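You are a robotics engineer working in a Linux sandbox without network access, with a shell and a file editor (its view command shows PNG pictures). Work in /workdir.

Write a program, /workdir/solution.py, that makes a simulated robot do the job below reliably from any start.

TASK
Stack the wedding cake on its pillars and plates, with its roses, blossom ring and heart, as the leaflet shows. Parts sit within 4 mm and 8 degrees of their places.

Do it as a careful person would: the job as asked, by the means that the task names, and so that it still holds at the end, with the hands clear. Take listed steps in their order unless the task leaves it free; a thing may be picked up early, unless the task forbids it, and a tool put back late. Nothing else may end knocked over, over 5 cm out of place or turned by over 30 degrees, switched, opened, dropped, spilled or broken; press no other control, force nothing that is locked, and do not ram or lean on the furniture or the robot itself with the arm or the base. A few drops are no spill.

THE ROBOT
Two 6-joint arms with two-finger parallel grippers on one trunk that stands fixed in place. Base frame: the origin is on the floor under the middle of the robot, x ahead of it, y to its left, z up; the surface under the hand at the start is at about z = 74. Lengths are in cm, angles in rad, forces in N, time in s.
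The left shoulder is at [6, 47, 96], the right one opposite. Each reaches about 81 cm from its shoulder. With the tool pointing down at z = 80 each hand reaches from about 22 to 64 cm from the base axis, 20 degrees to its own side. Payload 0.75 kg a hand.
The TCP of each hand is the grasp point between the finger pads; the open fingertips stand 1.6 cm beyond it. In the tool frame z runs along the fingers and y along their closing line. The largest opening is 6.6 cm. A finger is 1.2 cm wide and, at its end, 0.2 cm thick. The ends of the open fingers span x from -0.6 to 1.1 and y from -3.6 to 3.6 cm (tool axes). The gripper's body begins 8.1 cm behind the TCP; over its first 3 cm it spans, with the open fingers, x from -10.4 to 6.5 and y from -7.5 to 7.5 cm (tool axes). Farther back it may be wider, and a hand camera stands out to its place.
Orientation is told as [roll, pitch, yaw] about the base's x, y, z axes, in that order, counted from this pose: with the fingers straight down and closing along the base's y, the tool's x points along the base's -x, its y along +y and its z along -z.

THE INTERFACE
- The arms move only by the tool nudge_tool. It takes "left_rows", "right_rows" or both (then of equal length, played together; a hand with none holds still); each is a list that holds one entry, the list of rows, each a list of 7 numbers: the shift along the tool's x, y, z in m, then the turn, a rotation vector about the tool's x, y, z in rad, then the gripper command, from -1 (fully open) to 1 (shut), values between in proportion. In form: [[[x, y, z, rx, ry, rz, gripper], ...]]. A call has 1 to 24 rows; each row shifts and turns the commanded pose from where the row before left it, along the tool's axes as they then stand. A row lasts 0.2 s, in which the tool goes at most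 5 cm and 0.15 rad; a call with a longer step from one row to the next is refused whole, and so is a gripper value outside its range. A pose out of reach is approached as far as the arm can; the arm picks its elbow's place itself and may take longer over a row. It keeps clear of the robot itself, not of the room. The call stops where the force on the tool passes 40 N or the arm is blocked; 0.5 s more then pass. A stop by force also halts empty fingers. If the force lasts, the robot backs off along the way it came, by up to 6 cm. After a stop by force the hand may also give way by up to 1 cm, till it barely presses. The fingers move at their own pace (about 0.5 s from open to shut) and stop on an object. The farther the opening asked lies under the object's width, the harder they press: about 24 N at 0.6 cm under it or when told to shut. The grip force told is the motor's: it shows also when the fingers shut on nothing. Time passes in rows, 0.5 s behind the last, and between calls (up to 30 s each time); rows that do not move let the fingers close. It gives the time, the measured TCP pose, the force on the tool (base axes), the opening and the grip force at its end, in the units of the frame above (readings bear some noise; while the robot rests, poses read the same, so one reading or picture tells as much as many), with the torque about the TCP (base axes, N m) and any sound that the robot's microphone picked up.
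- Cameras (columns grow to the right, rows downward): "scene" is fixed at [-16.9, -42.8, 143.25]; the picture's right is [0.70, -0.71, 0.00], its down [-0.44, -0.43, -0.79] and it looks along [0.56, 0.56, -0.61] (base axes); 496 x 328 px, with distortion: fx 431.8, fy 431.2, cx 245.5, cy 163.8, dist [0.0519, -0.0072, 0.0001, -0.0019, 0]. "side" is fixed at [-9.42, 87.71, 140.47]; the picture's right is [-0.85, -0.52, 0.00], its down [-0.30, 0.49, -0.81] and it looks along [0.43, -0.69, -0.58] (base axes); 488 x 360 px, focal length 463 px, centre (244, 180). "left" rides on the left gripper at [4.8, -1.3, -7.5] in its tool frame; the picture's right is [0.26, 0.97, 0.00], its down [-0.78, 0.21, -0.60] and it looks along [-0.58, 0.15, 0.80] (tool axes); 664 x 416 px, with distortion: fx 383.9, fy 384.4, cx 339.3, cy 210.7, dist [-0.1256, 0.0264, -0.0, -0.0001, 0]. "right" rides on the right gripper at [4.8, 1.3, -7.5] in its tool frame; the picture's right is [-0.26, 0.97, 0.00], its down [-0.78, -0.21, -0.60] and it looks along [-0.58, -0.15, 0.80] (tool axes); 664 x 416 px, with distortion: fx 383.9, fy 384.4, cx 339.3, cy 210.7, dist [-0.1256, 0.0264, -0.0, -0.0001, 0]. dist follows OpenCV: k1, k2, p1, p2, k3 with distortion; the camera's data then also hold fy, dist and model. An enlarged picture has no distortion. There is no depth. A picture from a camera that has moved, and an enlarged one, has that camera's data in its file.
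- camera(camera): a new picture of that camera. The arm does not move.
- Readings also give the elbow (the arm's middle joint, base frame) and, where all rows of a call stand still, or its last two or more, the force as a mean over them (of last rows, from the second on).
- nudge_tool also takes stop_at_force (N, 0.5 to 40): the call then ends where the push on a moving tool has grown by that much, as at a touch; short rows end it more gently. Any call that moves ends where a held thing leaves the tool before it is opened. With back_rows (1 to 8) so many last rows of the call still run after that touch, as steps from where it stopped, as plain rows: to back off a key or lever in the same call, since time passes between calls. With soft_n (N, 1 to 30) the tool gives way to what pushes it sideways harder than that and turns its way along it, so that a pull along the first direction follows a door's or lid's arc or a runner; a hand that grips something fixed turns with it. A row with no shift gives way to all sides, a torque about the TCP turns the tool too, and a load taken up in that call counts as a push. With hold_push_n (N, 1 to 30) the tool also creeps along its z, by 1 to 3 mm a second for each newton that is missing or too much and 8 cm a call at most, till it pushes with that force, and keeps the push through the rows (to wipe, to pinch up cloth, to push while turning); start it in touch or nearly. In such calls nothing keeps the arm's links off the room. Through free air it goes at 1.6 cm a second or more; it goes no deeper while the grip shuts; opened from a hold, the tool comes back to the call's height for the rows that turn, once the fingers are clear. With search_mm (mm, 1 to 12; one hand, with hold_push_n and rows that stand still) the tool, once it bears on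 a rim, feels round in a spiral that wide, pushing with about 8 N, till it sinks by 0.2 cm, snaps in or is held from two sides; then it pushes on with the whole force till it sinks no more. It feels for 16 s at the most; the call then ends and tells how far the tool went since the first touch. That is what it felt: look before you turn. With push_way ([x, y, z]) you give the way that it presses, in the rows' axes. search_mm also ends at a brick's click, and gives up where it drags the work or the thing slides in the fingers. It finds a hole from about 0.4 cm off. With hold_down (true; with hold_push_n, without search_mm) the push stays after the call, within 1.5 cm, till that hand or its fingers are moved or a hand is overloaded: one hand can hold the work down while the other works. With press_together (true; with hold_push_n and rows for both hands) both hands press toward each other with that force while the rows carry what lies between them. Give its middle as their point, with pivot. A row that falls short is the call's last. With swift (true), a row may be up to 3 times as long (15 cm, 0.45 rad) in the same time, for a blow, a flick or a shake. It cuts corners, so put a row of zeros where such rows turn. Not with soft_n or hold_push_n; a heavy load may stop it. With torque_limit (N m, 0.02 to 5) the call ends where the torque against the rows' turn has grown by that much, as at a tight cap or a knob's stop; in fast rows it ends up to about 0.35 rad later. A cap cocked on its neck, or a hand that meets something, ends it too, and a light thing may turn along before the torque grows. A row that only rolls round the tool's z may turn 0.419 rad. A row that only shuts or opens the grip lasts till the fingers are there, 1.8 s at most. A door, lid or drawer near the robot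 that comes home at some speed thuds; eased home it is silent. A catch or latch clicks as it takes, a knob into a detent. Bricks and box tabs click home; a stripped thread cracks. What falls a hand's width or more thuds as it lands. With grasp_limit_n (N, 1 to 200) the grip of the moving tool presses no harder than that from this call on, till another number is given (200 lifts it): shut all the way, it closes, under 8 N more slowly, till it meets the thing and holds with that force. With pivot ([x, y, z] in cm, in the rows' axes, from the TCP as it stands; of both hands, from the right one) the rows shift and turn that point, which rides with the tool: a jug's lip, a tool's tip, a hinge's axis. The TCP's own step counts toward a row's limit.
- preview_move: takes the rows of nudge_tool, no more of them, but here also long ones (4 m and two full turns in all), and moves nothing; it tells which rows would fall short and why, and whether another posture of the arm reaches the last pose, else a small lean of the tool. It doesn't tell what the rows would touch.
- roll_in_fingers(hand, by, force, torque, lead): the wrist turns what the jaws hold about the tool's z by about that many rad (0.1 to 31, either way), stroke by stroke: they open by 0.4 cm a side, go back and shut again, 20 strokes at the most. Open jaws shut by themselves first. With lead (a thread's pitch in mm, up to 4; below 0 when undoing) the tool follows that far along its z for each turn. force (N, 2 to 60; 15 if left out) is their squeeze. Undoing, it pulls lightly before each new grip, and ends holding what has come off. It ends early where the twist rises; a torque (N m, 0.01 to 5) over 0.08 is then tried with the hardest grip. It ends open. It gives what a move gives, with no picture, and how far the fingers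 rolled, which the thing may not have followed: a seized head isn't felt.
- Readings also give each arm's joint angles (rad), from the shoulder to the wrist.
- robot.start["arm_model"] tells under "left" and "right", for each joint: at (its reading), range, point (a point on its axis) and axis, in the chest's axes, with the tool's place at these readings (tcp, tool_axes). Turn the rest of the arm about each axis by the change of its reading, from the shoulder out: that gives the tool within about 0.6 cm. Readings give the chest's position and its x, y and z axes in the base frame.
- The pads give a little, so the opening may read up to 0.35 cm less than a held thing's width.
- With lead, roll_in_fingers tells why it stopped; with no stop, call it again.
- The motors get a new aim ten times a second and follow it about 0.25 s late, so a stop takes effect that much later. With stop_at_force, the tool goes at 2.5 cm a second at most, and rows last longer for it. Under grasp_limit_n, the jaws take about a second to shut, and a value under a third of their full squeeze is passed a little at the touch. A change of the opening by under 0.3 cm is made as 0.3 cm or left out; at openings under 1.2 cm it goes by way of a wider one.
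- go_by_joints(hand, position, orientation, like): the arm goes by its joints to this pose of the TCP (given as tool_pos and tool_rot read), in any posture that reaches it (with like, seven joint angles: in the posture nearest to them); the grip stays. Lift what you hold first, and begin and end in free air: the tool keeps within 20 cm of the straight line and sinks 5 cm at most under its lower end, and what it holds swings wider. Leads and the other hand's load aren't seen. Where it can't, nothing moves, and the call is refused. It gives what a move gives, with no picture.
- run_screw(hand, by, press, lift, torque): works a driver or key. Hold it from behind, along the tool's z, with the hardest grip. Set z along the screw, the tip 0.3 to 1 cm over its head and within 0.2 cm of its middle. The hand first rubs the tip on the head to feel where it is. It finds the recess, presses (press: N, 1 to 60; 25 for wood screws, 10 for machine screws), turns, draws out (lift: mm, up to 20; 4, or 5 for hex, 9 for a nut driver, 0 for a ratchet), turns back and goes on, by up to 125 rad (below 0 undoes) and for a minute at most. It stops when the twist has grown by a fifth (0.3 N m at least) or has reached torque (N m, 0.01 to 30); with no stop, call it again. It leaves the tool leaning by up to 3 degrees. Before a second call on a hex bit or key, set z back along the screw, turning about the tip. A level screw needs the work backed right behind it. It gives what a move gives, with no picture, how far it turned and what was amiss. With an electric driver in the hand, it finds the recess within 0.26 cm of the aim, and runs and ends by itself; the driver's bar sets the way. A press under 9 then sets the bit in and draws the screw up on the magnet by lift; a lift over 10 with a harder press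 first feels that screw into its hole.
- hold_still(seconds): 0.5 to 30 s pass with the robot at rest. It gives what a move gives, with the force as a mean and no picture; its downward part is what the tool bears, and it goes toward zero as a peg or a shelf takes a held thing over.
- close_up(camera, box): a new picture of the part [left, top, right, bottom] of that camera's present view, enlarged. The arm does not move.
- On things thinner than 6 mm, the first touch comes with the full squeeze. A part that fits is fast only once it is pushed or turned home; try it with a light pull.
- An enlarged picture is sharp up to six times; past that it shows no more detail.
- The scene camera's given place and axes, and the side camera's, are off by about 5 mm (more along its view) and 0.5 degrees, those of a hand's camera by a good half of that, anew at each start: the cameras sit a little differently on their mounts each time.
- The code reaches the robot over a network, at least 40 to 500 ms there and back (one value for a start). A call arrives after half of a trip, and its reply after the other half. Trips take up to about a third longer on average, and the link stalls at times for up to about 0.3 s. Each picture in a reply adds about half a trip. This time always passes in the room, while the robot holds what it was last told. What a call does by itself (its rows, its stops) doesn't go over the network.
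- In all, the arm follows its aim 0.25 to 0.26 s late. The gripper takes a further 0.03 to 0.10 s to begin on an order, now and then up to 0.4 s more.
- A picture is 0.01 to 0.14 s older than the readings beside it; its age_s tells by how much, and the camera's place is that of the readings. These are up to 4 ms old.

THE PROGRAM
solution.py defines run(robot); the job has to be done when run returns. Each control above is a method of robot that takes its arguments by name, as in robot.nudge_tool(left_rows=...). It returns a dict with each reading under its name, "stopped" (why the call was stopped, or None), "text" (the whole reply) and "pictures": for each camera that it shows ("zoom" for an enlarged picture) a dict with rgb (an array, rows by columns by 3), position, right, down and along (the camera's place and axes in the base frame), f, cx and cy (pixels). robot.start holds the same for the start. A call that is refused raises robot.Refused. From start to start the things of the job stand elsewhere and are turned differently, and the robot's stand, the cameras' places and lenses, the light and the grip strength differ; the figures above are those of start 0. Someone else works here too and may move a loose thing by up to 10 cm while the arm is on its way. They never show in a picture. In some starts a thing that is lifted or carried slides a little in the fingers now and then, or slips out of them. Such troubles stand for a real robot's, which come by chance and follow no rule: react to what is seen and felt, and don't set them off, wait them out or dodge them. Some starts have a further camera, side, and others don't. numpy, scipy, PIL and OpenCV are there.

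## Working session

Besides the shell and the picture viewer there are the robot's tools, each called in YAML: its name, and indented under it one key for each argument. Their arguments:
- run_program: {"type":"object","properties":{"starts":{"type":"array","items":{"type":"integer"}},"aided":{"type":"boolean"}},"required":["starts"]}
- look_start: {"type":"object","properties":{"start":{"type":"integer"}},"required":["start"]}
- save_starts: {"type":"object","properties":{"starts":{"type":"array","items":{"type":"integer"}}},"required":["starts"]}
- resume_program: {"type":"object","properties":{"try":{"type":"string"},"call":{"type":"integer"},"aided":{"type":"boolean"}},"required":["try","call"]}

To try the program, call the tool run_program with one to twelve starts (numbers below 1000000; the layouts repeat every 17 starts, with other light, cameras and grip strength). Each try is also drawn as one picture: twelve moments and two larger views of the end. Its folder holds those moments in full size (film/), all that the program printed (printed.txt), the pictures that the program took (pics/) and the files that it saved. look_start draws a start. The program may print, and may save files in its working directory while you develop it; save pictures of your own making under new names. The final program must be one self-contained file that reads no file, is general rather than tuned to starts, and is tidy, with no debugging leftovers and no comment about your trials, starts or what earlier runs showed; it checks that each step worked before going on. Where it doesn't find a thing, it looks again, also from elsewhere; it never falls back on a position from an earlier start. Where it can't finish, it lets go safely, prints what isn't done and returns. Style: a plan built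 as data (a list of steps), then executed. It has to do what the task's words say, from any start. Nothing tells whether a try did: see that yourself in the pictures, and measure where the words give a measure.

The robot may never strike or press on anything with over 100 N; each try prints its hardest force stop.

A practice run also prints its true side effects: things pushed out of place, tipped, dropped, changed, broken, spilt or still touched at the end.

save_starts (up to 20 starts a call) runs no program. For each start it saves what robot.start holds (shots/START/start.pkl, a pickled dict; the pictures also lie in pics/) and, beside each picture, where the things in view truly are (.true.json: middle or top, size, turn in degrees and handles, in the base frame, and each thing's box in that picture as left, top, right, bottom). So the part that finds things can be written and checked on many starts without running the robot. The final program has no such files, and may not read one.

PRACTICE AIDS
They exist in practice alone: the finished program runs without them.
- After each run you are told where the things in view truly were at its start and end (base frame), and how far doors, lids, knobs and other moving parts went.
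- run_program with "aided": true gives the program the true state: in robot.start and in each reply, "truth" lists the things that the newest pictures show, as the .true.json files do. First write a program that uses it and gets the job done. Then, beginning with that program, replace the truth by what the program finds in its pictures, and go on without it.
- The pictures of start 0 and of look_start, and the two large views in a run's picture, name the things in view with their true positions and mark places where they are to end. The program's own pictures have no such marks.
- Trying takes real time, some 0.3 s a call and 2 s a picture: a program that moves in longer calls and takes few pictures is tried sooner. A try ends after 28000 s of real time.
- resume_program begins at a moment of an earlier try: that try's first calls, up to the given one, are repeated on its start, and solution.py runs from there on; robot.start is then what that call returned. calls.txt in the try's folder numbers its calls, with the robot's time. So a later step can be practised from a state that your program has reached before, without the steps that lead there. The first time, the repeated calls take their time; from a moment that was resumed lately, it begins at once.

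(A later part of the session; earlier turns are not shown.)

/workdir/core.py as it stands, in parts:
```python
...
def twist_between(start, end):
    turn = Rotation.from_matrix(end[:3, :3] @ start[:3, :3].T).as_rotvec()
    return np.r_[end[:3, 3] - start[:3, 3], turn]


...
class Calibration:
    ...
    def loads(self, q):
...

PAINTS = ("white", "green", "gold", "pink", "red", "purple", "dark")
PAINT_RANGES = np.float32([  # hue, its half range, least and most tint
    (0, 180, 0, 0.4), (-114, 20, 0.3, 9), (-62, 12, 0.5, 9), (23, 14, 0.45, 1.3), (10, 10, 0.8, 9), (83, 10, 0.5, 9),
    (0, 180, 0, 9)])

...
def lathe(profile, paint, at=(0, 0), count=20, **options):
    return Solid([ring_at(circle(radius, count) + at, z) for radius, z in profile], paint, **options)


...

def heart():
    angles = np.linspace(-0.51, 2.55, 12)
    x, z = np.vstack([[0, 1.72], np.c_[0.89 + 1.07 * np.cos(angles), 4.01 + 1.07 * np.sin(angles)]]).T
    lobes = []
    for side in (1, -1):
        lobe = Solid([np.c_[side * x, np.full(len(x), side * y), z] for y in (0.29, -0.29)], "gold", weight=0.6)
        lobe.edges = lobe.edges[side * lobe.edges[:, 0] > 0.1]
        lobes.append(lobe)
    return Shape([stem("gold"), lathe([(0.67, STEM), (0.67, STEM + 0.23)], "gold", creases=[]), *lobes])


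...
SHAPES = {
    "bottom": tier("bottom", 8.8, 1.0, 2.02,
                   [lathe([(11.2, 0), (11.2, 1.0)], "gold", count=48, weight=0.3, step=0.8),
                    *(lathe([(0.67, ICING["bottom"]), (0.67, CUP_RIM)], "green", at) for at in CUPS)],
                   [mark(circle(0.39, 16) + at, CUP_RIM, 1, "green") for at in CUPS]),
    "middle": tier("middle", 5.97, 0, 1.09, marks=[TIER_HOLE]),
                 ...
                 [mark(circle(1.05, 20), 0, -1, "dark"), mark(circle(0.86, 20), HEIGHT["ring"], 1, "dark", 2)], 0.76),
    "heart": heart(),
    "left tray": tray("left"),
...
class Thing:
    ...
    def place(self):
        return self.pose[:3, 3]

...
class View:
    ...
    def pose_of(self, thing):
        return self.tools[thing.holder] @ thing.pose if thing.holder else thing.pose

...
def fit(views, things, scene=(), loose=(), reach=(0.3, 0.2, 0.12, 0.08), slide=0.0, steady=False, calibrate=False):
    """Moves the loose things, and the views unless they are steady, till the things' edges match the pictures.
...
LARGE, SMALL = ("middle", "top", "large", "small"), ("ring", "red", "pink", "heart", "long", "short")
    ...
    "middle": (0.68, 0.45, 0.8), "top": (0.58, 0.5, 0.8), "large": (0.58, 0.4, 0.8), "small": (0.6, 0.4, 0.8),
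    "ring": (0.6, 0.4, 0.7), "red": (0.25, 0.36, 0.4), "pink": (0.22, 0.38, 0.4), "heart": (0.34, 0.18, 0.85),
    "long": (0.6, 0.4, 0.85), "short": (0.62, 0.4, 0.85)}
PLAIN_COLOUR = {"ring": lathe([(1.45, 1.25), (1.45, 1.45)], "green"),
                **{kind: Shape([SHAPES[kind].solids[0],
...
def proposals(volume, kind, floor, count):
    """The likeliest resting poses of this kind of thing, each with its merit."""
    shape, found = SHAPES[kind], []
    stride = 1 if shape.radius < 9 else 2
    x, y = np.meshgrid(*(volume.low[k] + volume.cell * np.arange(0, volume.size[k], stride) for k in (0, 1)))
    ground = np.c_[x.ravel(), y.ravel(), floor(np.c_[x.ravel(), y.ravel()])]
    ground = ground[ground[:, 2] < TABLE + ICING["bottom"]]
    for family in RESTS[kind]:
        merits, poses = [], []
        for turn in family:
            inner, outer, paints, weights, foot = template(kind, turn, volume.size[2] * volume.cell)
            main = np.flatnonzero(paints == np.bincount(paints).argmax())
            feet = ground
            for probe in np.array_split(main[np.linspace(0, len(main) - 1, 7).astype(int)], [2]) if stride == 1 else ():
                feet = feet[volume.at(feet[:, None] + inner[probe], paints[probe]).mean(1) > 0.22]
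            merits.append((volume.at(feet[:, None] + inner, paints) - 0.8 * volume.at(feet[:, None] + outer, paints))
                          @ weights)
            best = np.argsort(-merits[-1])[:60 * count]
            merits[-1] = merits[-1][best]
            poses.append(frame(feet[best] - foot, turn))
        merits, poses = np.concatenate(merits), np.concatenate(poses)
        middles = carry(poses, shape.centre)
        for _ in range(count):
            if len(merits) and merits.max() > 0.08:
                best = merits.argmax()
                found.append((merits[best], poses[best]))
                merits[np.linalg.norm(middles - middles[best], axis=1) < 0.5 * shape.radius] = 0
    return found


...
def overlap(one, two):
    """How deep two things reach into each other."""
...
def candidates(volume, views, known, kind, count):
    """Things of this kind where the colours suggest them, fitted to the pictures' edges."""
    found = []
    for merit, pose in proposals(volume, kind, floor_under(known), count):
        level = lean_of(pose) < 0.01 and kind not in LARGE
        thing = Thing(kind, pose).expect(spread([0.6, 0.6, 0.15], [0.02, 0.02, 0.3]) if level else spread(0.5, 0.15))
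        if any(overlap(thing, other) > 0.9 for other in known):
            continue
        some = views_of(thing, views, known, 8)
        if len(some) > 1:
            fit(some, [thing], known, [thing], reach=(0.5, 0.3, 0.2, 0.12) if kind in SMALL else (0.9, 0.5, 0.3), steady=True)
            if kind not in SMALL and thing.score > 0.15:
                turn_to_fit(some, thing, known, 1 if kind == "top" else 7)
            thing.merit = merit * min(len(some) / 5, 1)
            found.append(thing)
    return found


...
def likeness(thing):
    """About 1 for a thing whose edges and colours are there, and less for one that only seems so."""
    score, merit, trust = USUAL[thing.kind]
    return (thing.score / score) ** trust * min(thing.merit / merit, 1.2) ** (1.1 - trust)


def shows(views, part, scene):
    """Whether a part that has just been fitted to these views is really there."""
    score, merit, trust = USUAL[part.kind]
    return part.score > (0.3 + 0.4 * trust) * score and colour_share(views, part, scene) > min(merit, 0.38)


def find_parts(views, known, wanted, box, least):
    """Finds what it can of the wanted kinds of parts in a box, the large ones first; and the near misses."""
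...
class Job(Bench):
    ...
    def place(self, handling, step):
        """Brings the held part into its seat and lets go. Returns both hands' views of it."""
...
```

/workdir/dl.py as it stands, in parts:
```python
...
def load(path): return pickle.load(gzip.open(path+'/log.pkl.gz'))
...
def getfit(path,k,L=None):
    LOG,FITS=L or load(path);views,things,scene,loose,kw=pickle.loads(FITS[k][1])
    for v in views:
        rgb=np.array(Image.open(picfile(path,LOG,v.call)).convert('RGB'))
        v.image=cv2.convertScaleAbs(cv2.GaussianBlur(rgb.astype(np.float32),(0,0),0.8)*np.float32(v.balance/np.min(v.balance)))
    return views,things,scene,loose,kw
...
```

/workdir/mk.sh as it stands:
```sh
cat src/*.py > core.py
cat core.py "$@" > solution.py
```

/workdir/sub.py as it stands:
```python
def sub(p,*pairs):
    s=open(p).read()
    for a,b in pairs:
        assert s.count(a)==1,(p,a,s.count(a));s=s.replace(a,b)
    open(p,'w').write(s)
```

```bash
cd /workdir && cp core.py /tmp/core_old.py && cat > /tmp/e.py <<'E'
from sub import sub
sub('src/b_solids.py',
('''"purple", "dark")
PAINT_RANGES = np.float32([  # hue, its half range, least and most tint
''','''"purple", "dark", "polished")
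PAINT_RANGES = np.float32([  # hue, its half range, least and most tint; polished gold mirrors what is near it
'''),
('''    (0, 180, 0, 9)])''','''    (0, 180, 0, 9), (-25, 50, 0.3, 9)])'''))
sub('src/c_shapes.py',
('def heart():','def heart(paint):'),
('''for y in (0.29, -0.29)], "gold", weight=0.6)''','''for y in (0.29, -0.29)], paint, weight=0.6)'''),
('"heart": heart(),','"heart": heart("polished"),'))
sub('src/g_find.py',
('''PLAIN_COLOUR = {"ring": lathe([(1.45, 1.25), (1.45, 1.45)], "green"),''','''PLAIN_COLOUR = {"ring": lathe([(1.45, 1.25), (1.45, 1.45)], "green"), "heart": heart("gold"),'''),
('"heart": (0.34, 0.18, 0.85)','"heart": (0.54, 0.16, 0.95)'),
('merits.max() > 0.08','merits.max() > 0.06'),
('''            thing.merit = merit * min(len(some) / 5, 1)
            found.append(thing)
    return found
''','''            thing.merit = merit * min(len(some) / 5, 1)
            found.append(thing)
    return [thing for thing in found if all(overlap(thing, other) < 0.6 for other in known if other.kind in LARGE)]
'''))
E
PYTHONPATH=$PYTHONPATH:. python /tmp/e.py && sh mk.sh dev_job.py && cat > t75.py <<'E'
# heart fits of logged runs: old paint against new
from dl import *
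import core,re
old,new=heart('gold'),SHAPES['heart']
for path in sys.argv[1:]:
    L=load(path);out=[]
    for k,(call,blob) in enumerate(L[1]):
        if k<len(L[1])-40: continue
        v,things,sc,lo,kw=pickle.loads(blob)
        if things[-1].kind!='heart': continue
        res=[]
        for shape in (old,new):
            v,things,sc,lo,kw=getfit(path,k,L);h=things[-1];h.shape=shape;fit(v,things,sc,lo,**kw);res.append((h.score,v[-1].pose_of(h),shows(v,h,sc) if len(v)==1 else None))
        d=twist_between(res[0][1],res[1][1])
        out.append('%dv %.2f>%.2f %.1fmm %.1fd%s'%(len(v),res[0][0],res[1][0],np.linalg.norm(d[:3])*10,np.linalg.norm(d[3:])*57,'' if res[1][2] is None else ' '+str(res[1][2])))
    print(path[-2:],' | '.join(out),flush=True)
E
(python t75.py runs/026_* > /tmp/o1.txt 2>&1 &  python t75.py runs/024_* > /tmp/o2.txt 2>&1; wait); cat /tmp/o1.txt /tmp/o2.txt
```

```text
61 1v 0.39>0.45 0.4mm 0.7d True | 3v 0.78>0.80 0.0mm 0.1d | 3v 0.78>0.79 0.0mm 0.0d | 3v 0.76>0.78 0.0mm 0.1d | 2v 0.68>0.69 0.0mm 0.3d | 2v 0.66>0.71 0.0mm 0.1d
62 1v 0.42>0.54 0.1mm 0.3d True | 3v 0.76>0.76 0.1mm 0.1d | 3v 0.76>0.77 0.0mm 0.0d | 3v 0.75>0.76 0.0mm 0.0d | 2v 0.78>0.79 0.0mm 0.0d | 2v 0.77>0.78 0.0mm 0.0d
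63 
64 1v 0.45>0.52 0.1mm 0.1d True | 3v 0.79>0.80 0.0mm 0.0d | 3v 0.79>0.80 0.0mm 0.0d | 3v 0.74>0.75 0.0mm 0.0d | 2v 0.69>0.72 0.0mm 0.0d | 2v 0.68>0.73 0.0mm 0.1d
65 1v 0.48>0.55 0.1mm 0.1d True | 3v 0.77>0.79 0.1mm 0.0d | 3v 0.77>0.79 0.0mm 0.1d | 3v 0.72>0.74 0.0mm 0.0d | 2v 0.71>0.74 0.0mm 0.0d | 2v 0.66>0.71 0.0mm 0.1d
66 1v 0.47>0.53 0.0mm 0.1d True | 3v 0.78>0.80 0.0mm 0.0d | 3v 0.78>0.79 0.0mm 0.0d | 3v 0.73>0.75 0.0mm 0.0d | 2v 0.69>0.71 0.0mm 0.1d | 2v 0.68>0.72 0.0mm 0.0d
67 1v 0.48>0.53 0.1mm 0.0d True | 3v 0.79>0.80 0.0mm 0.0d | 3v 0.80>0.80 0.0mm 0.0d | 3v 0.72>0.73 0.0mm 0.0d | 3v 0.73>0.74 0.0mm 0.0d | 2v 0.69>0.73 0.0mm 0.1d | 2v 0.66>0.70 0.0mm 0.0d
68 1v 0.49>0.54 0.0mm 0.1d True | 3v 0.76>0.77 0.0mm 0.0d | 3v 0.76>0.77 0.1mm 0.1d | 3v 0.74>0.75 0.0mm 0.0d | 2v 0.69>0.71 0.0mm 0.0d | 2v 0.66>0.69 0.0mm 0.0d
69 1v 0.57>0.66 0.0mm 0.0d True | 3v 0.77>0.77 0.0mm 0.1d | 3v 0.77>0.77 0.2mm 0.1d | 3v 0.74>0.75 0.0mm 0.0d | 2v 0.72>0.74 0.0mm 0.0d | 2v 0.71>0.73 0.0mm 0.1d | 1v 0.50>0.60 0.1mm 0.1d True | 3v 0.72>0.74 0.0mm 0.0d | 3v 0.71>0.74 0.1mm 0.1d | 3v 0.69>0.71 0.0mm 0.0d | 2v 0.65>0.68 0.0mm 0.1d | 2v 0.62>0.66 0.0mm 0.0d
70 1v 0.39>0.46 0.1mm 0.3d True | 3v 0.78>0.79 0.1mm 0.0d | 3v 0.77>0.78 0.0mm 0.0d | 3v 0.73>0.74 0.0mm 0.0d | 2v 0.70>0.71 0.0mm 0.0d | 2v 0.70>0.74 0.0mm 0.0d
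71 1v 0.03>0.08 6.0mm 0.1d False | 1v 0.51>0.57 0.0mm 0.2d True | 3v 0.74>0.76 0.0mm 0.0d | 3v 0.74>0.76 0.0mm 0.0d | 3v 0.72>0.73 0.0mm 0.0d | 2v 0.70>0.74 0.0mm 0.0d | 2v 0.63>0.69 0.0mm 0.1d
76 1v 0.44>0.54 0.1mm 0.1d True | 3v 0.75>0.75 0.0mm 0.1d | 3v 0.75>0.76 0.1mm 0.2d | 3v 0.74>0.75 0.0mm 0.0d | 2v 0.73>0.75 0.7mm 0.1d | 2v 0.70>0.75 0.0mm 0.0d
51 1v 0.49>0.57 0.1mm 0.3d True | 3v 0.77>0.78 0.0mm 0.0d | 3v 0.78>0.79 0.0mm 0.0d | 3v 0.72>0.73 0.0mm 0.1d | 2v 0.74>0.75 0.0mm 0.1d | 2v 0.68>0.71 0.0mm 0.0d
52 1v 0.56>0.66 0.1mm 0.1d True | 3v 0.77>0.78 0.0mm 0.0d | 3v 0.77>0.77 0.0mm 0.0d | 3v 0.71>0.72 0.0mm 0.0d | 2v 0.70>0.71 0.0mm 0.0d | 2v 0.71>0.72 0.0mm 0.0d | 1v 0.40>0.54 0.6mm 0.3d True | 3v 0.74>0.76 0.0mm 0.0d | 3v 0.74>0.75 0.0mm 0.0d | 3v 0.70>0.71 0.0mm 0.0d | 2v 0.67>0.69 0.0mm 0.1d | 2v 0.66>0.69 0.1mm 0.1d | 2v 0.65>0.68 0.0mm 0.0d
53 1v 0.46>0.53 0.2mm 0.2d True | 3v 0.75>0.76 0.0mm 0.1d | 3v 0.75>0.76 0.0mm 0.1d | 3v 0.70>0.70 0.0mm 0.2d | 2v 0.72>0.73 0.0mm 0.0d | 2v 0.62>0.67 0.1mm 0.1d
54 1v 0.45>0.51 0.0mm 0.0d True | 3v 0.77>0.78 0.0mm 0.0d | 3v 0.78>0.79 0.0mm 0.0d | 3v 0.72>0.72 0.0mm 0.0d | 2v 0.65>0.67 0.0mm 0.1d | 2v 0.62>0.67 0.2mm 0.2d | 2v 0.64>0.70 0.1mm 0.1d
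55 1v 0.48>0.53 0.1mm 0.1d True | 3v 0.72>0.74 0.0mm 0.1d | 3v 0.72>0.74 0.0mm 0.0d | 3v 0.66>0.67 0.0mm 0.0d | 2v 0.68>0.69 0.0mm 0.0d | 2v 0.61>0.63 0.1mm 0.1d | 2v 0.53>0.61 0.4mm 0.7d
56 1v 0.48>0.51 0.0mm 0.1d True | 3v 0.76>0.77 0.0mm 0.0d | 3v 0.76>0.77 0.0mm 0.0d | 3v 0.68>0.70 0.0mm 0.0d | 2v 0.62>0.64 0.0mm 0.1d | 2v 0.50>0.55 0.0mm 0.2d
57 1v 0.42>0.49 0.0mm 0.1d True | 3v 0.77>0.79 0.0mm 0.0d | 3v 0.77>0.79 0.0mm 0.0d | 3v 0.72>0.74 0.0mm 0.0d | 3v 0.72>0.74 0.0mm 0.0d | 2v 0.67>0.69 0.1mm 0.1d | 2v 0.63>0.66 0.1mm 0.1d | 2v 0.66>0.68 0.1mm 0.1d
58 1v 0.47>0.53 0.0mm 0.1d True | 3v 0.74>0.76 0.0mm 0.1d | 3v 0.74>0.76 0.0mm 0.0d | 3v 0.74>0.75 0.0mm 0.0d | 3v 0.71>0.72 0.0mm 0.0d | 2v 0.65>0.68 0.0mm 0.0d | 2v 0.66>0.67 0.0mm 0.1d | 2v 0.63>0.67 0.0mm 0.1d
59 1v 0.44>0.50 0.0mm 0.1d True | 3v 0.70>0.71 0.0mm 0.0d | 3v 0.70>0.71 0.0mm 0.0d | 3v 0.69>0.70 0.0mm 0.0d | 2v 0.74>0.75 0.0mm 0.1d | 2v 0.72>0.74 0.0mm 0.0d
60 1v 0.62>0.68 0.0mm 0.1d True | 3v 0.77>0.78 0.0mm 0.1d | 3v 0.77>0.78 0.0mm 0.1d | 3v 0.71>0.71 0.0mm 0.0d | 2v 0.69>0.69 0.0mm 0.0d | 2v 0.66>0.67 0.0mm 0.1d
```

```bash
cd /workdir && sed -i 's/"heart": (0.54, 0.16, 0.95)/"heart": (0.5, 0.16, 0.95)/' src/g_find.py && sh mk.sh dev_job.py && cat > t76.py <<'E'
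from dl import *
import core,glob
for f in sorted(glob.glob('/tmp/sv/*.pkl'))[int(sys.argv[1])::2]:
    views,known,wanted,box,least=pickle.load(open(f,'rb'));t0=time.time()
    found,d=find_parts(views,known,wanted,box,least)
    print(f[8:-4],len(found),[(t.place.round(1).tolist(),'%.2f'%likeness(t)) for t in found if t.kind=='heart'],' '.join('%s%.2f'%(t.kind[:3],likeness(t)) for t in found if likeness(t)<0.9),'doubt',[(t.kind,t.place.round().tolist(),'%.2f'%likeness(t)) for t in d],round(time.time()-t0),flush=True)
E
(python t76.py 0 > /tmp/o1.txt 2>&1 &  python t76.py 1 > /tmp/o2.txt 2>&1; wait); cat /tmp/o1.txt /tmp/o2.txt; for s in 62 64 65 76; do echo == $s; grep -B9 -A1 "JAM" runs/026_start$s/notes.txt | cut -c1-170; done
```

```text
024_start54 20 [([25.0, -11.6, 74.9], '0.92')]  doubt [] 16
026_start61 20 [([30.4, -16.3, 74.9], '1.02')] pin0.83 doubt [] 25
026_start63 20 [([24.9, -1.8, 75.0], '1.07')] sho0.89 doubt [] 18
026_start65 20 [([35.3, -11.8, 74.9], '0.97')]  doubt [] 43
026_start67 20 [([30.4, -11.2, 74.9], '0.99')]  doubt [] 23
026_start69 20 [([42.4, -2.9, 75.5], '0.89')] hea0.89 doubt [] 24
026_start71 20 [([25.0, -11.6, 74.9], '0.89')] hea0.89 doubt [] 16
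024_start57 20 [([25.4, -12.2, 74.9], '1.10')]  doubt [] 19
026_start62 20 [([39.3, -16.4, 74.9], '1.23')]  doubt [] 70
026_start64 20 [([30.1, -16.3, 74.9], '1.16')]  doubt [] 22
026_start66 20 [([25.3, -16.2, 75.0], '1.04')] sho0.80 red0.79 doubt [] 23
026_start68 20 [([30.0, -6.4, 75.0], '0.98')]  doubt [] 22
026_start70 20 [([29.9, -16.5, 74.9], '1.05')] pin0.86 doubt [] 23
026_start76 20 [([35.0, -22.0, 74.9], '1.08')]  doubt [] 27
== 62
260    fit#42 3 bot 0.56/53 lon 0.75/40 moved [-0.01 -0.02 -0.01  1.22 -0.03  2.  ] slack [ 0.39  0.77 -1.11 -0.19 -0.47  0.51]
260    observe 0.75 [ 0.68  1.97 16.84  0.09 -0.22 -0.  ]
263      settle 3 [0.08 0.1  1.52]
265    fit#43 3 bot 0.56/54 lon 0.75/40 moved [ 0.03  0.04 -0.    0.78  0.06  1.4 ] slack [ 0.66  1.26 -1.31 -0.21 -0.54  0.53]
265    observe 0.75 [ 0.38  0.57 16.21 -0.01  0.02  0.  ]
266      glide [-1.86 -0.79 -6.91 -0.06  0.46 -0.06]
268    fit#44 2 bot 0.43/31 lon 0.73/30 moved [ 0.38  0.08 -0.39  0.16  0.31  0.34] slack [ 0.13  0.96 -1.2  -0.31 -0.57  0.6 ]
268    observe 0.73 [ 1.8   0.74  7.68 -0.23 -0.22 -0.  ]
269      glide [-0.53 -0.47 -1.61  0.26 -0.15  0.15]
269   JAM
277    fit#45 3 bot 0.55/49 lon 0.77/39 moved [ 0.02 -0.14  0.16 -0.28  0.23 -0.7 ] slack [ 0.98  0.09 -1.34  0.4  -0.04  0.08]
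== 64
380    fit#68 3 bot 0.31/23 lar 0.76/53 moved [-0.01 -0.01  0.02  0.01 -0.04 -0.  ] slack [ 0.14  1.81 -0.29 -0.52  0.09 -0.11]
380   regain 0.76 slid [ 0.12 -0.1   0.19] [-0.04  0.08  0.04]
382      settle 2 [-0.49 -0.12  0.93]
384    fit#69 3 bot 0.31/23 lar 0.77/53 moved [-0.07 -0.    0.1  -0.1  -0.07 -0.08] slack [ 0.5   1.56 -0.21 -0.51  0.04 -0.11]
384    observe 0.77 [-0.06 -0.42 14.16  0.15 -0.07  0.27]
385      glide [-0.59 -0.37 -4.65 -0.46  0.2   0.12]
387    fit#70 2 bot 0.31/21 lar 0.75/27 moved [ 0.07  0.01 -0.08 -0.01 -0.01 -0.05] slack [ 0.23  1.53 -0.11 -0.55  0.   -0.12]
387    observe 0.75 [ 0.28  0.25  5.31  0.55 -0.31  0.19]
388      glide [-0.6  -0.5  -2.56 -0.5   0.16  0.37]
388   JAM
394    fit#71 3 bot 0.29/22 lar 0.62/54 moved [ 0.05  0.07 -0.06 -0.21  0.05 -0.17] slack [ 0.84  0.82 -1.49 -0.01  0.08  0.01]
== 65
611    fit#109 3 mid 0.66/26 sho 0.77/32 moved [-0.   -0.   -0.01  0.18 -0.    0.08] slack [ 2.45  1.18 -2.16 -0.17  0.09 -0.26]
611   regain 0.77 slid [-0.84  0.3  -0.13] [-0.44  0.1  -0.1 ]
615      settle 4 [-0.07 -0.46  0.73]
617    fit#110 3 mid 0.71/26 sho 0.80/37 moved [ 0.08 -0.04 -0.03  0.32  0.26  0.24] slack [ 2.29  1.36 -2.02 -0.16  0.08 -0.26]
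617    observe 0.80 [-0.22 -0.43 15.89 -0.41 -0.09  0.  ]
618      glide [-0.66 -1.14 -6.41 -0.44  0.14 -0.08]
620    fit#111 2 mid 0.66/14 sho 0.77/28 moved [ 0.01  0.06 -0.06  0.65 -0.1   0.87] slack [ 2.24  1.34 -2.23 -0.19  0.09 -0.3 ]
620    observe 0.77 [ 0.57  0.69  6.76  0.1  -0.12 -0.  ]
621      glide [-1.25 -0.96 -2.37 -0.2   0.07  0.04]
621   JAM
629    fit#112 3 mid 0.68/26 sho 0.81/31 moved [-0.11 -0.16  0.12 -0.1  -0.18 -0.37] slack [ 2.02  1.03 -2.    0.05  0.16 -0.05]
== 76
408    fit#74 3 bot 0.40/22 lar 0.78/38 mid 0.71/39 moved [-0.29 -0.07  0.12  0.06 -0.37 -0.02] slack [-0.44 -0.38 -0.92  0.14  0.25  0.07]
408    observe 0.71 [ 0.48  0.92 28.66 -0.19 -0.01  0.2 ]
409      settle 1 [0.34 0.01 0.96]
411    fit#75 3 bot 0.40/23 lar 0.78/38 mid 0.71/37 moved [ 0.09  0.12 -0.06 -0.1   0.11  0.07] slack [-0.63 -0.2  -0.73  0.14  0.3   0.06]
411    observe 0.71 [ 0.17  0.41 30.18 -0.12 -0.07  0.17]
412      glide [ 0.13 -0.02 -5.09  0.41  0.31  0.22]
414    fit#76 2 bot 0.42/7 lar 0.74/12 mid 0.74/31 moved [-0.1   0.09  0.1  -0.05 -0.08  0.07] slack [-0.81 -0.11 -1.17  0.17  0.36  0.01]
414    observe 0.74 [ 0.18 -0.76 20.49 -0.53 -0.43 -0.53]
415      glide [ 0.14 -0.5   3.6  -0.25 -0.14 -0.09]
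415   JAM
422    fit#77 3 bot 0.38/32 lar 0.62/41 mid 0.49/68 moved [-0.17 -0.33  0.07  0.28 -0.24 -0.19] slack [-0.19 -0.46 -2.16  0.01  0.18 -0.  ]
```

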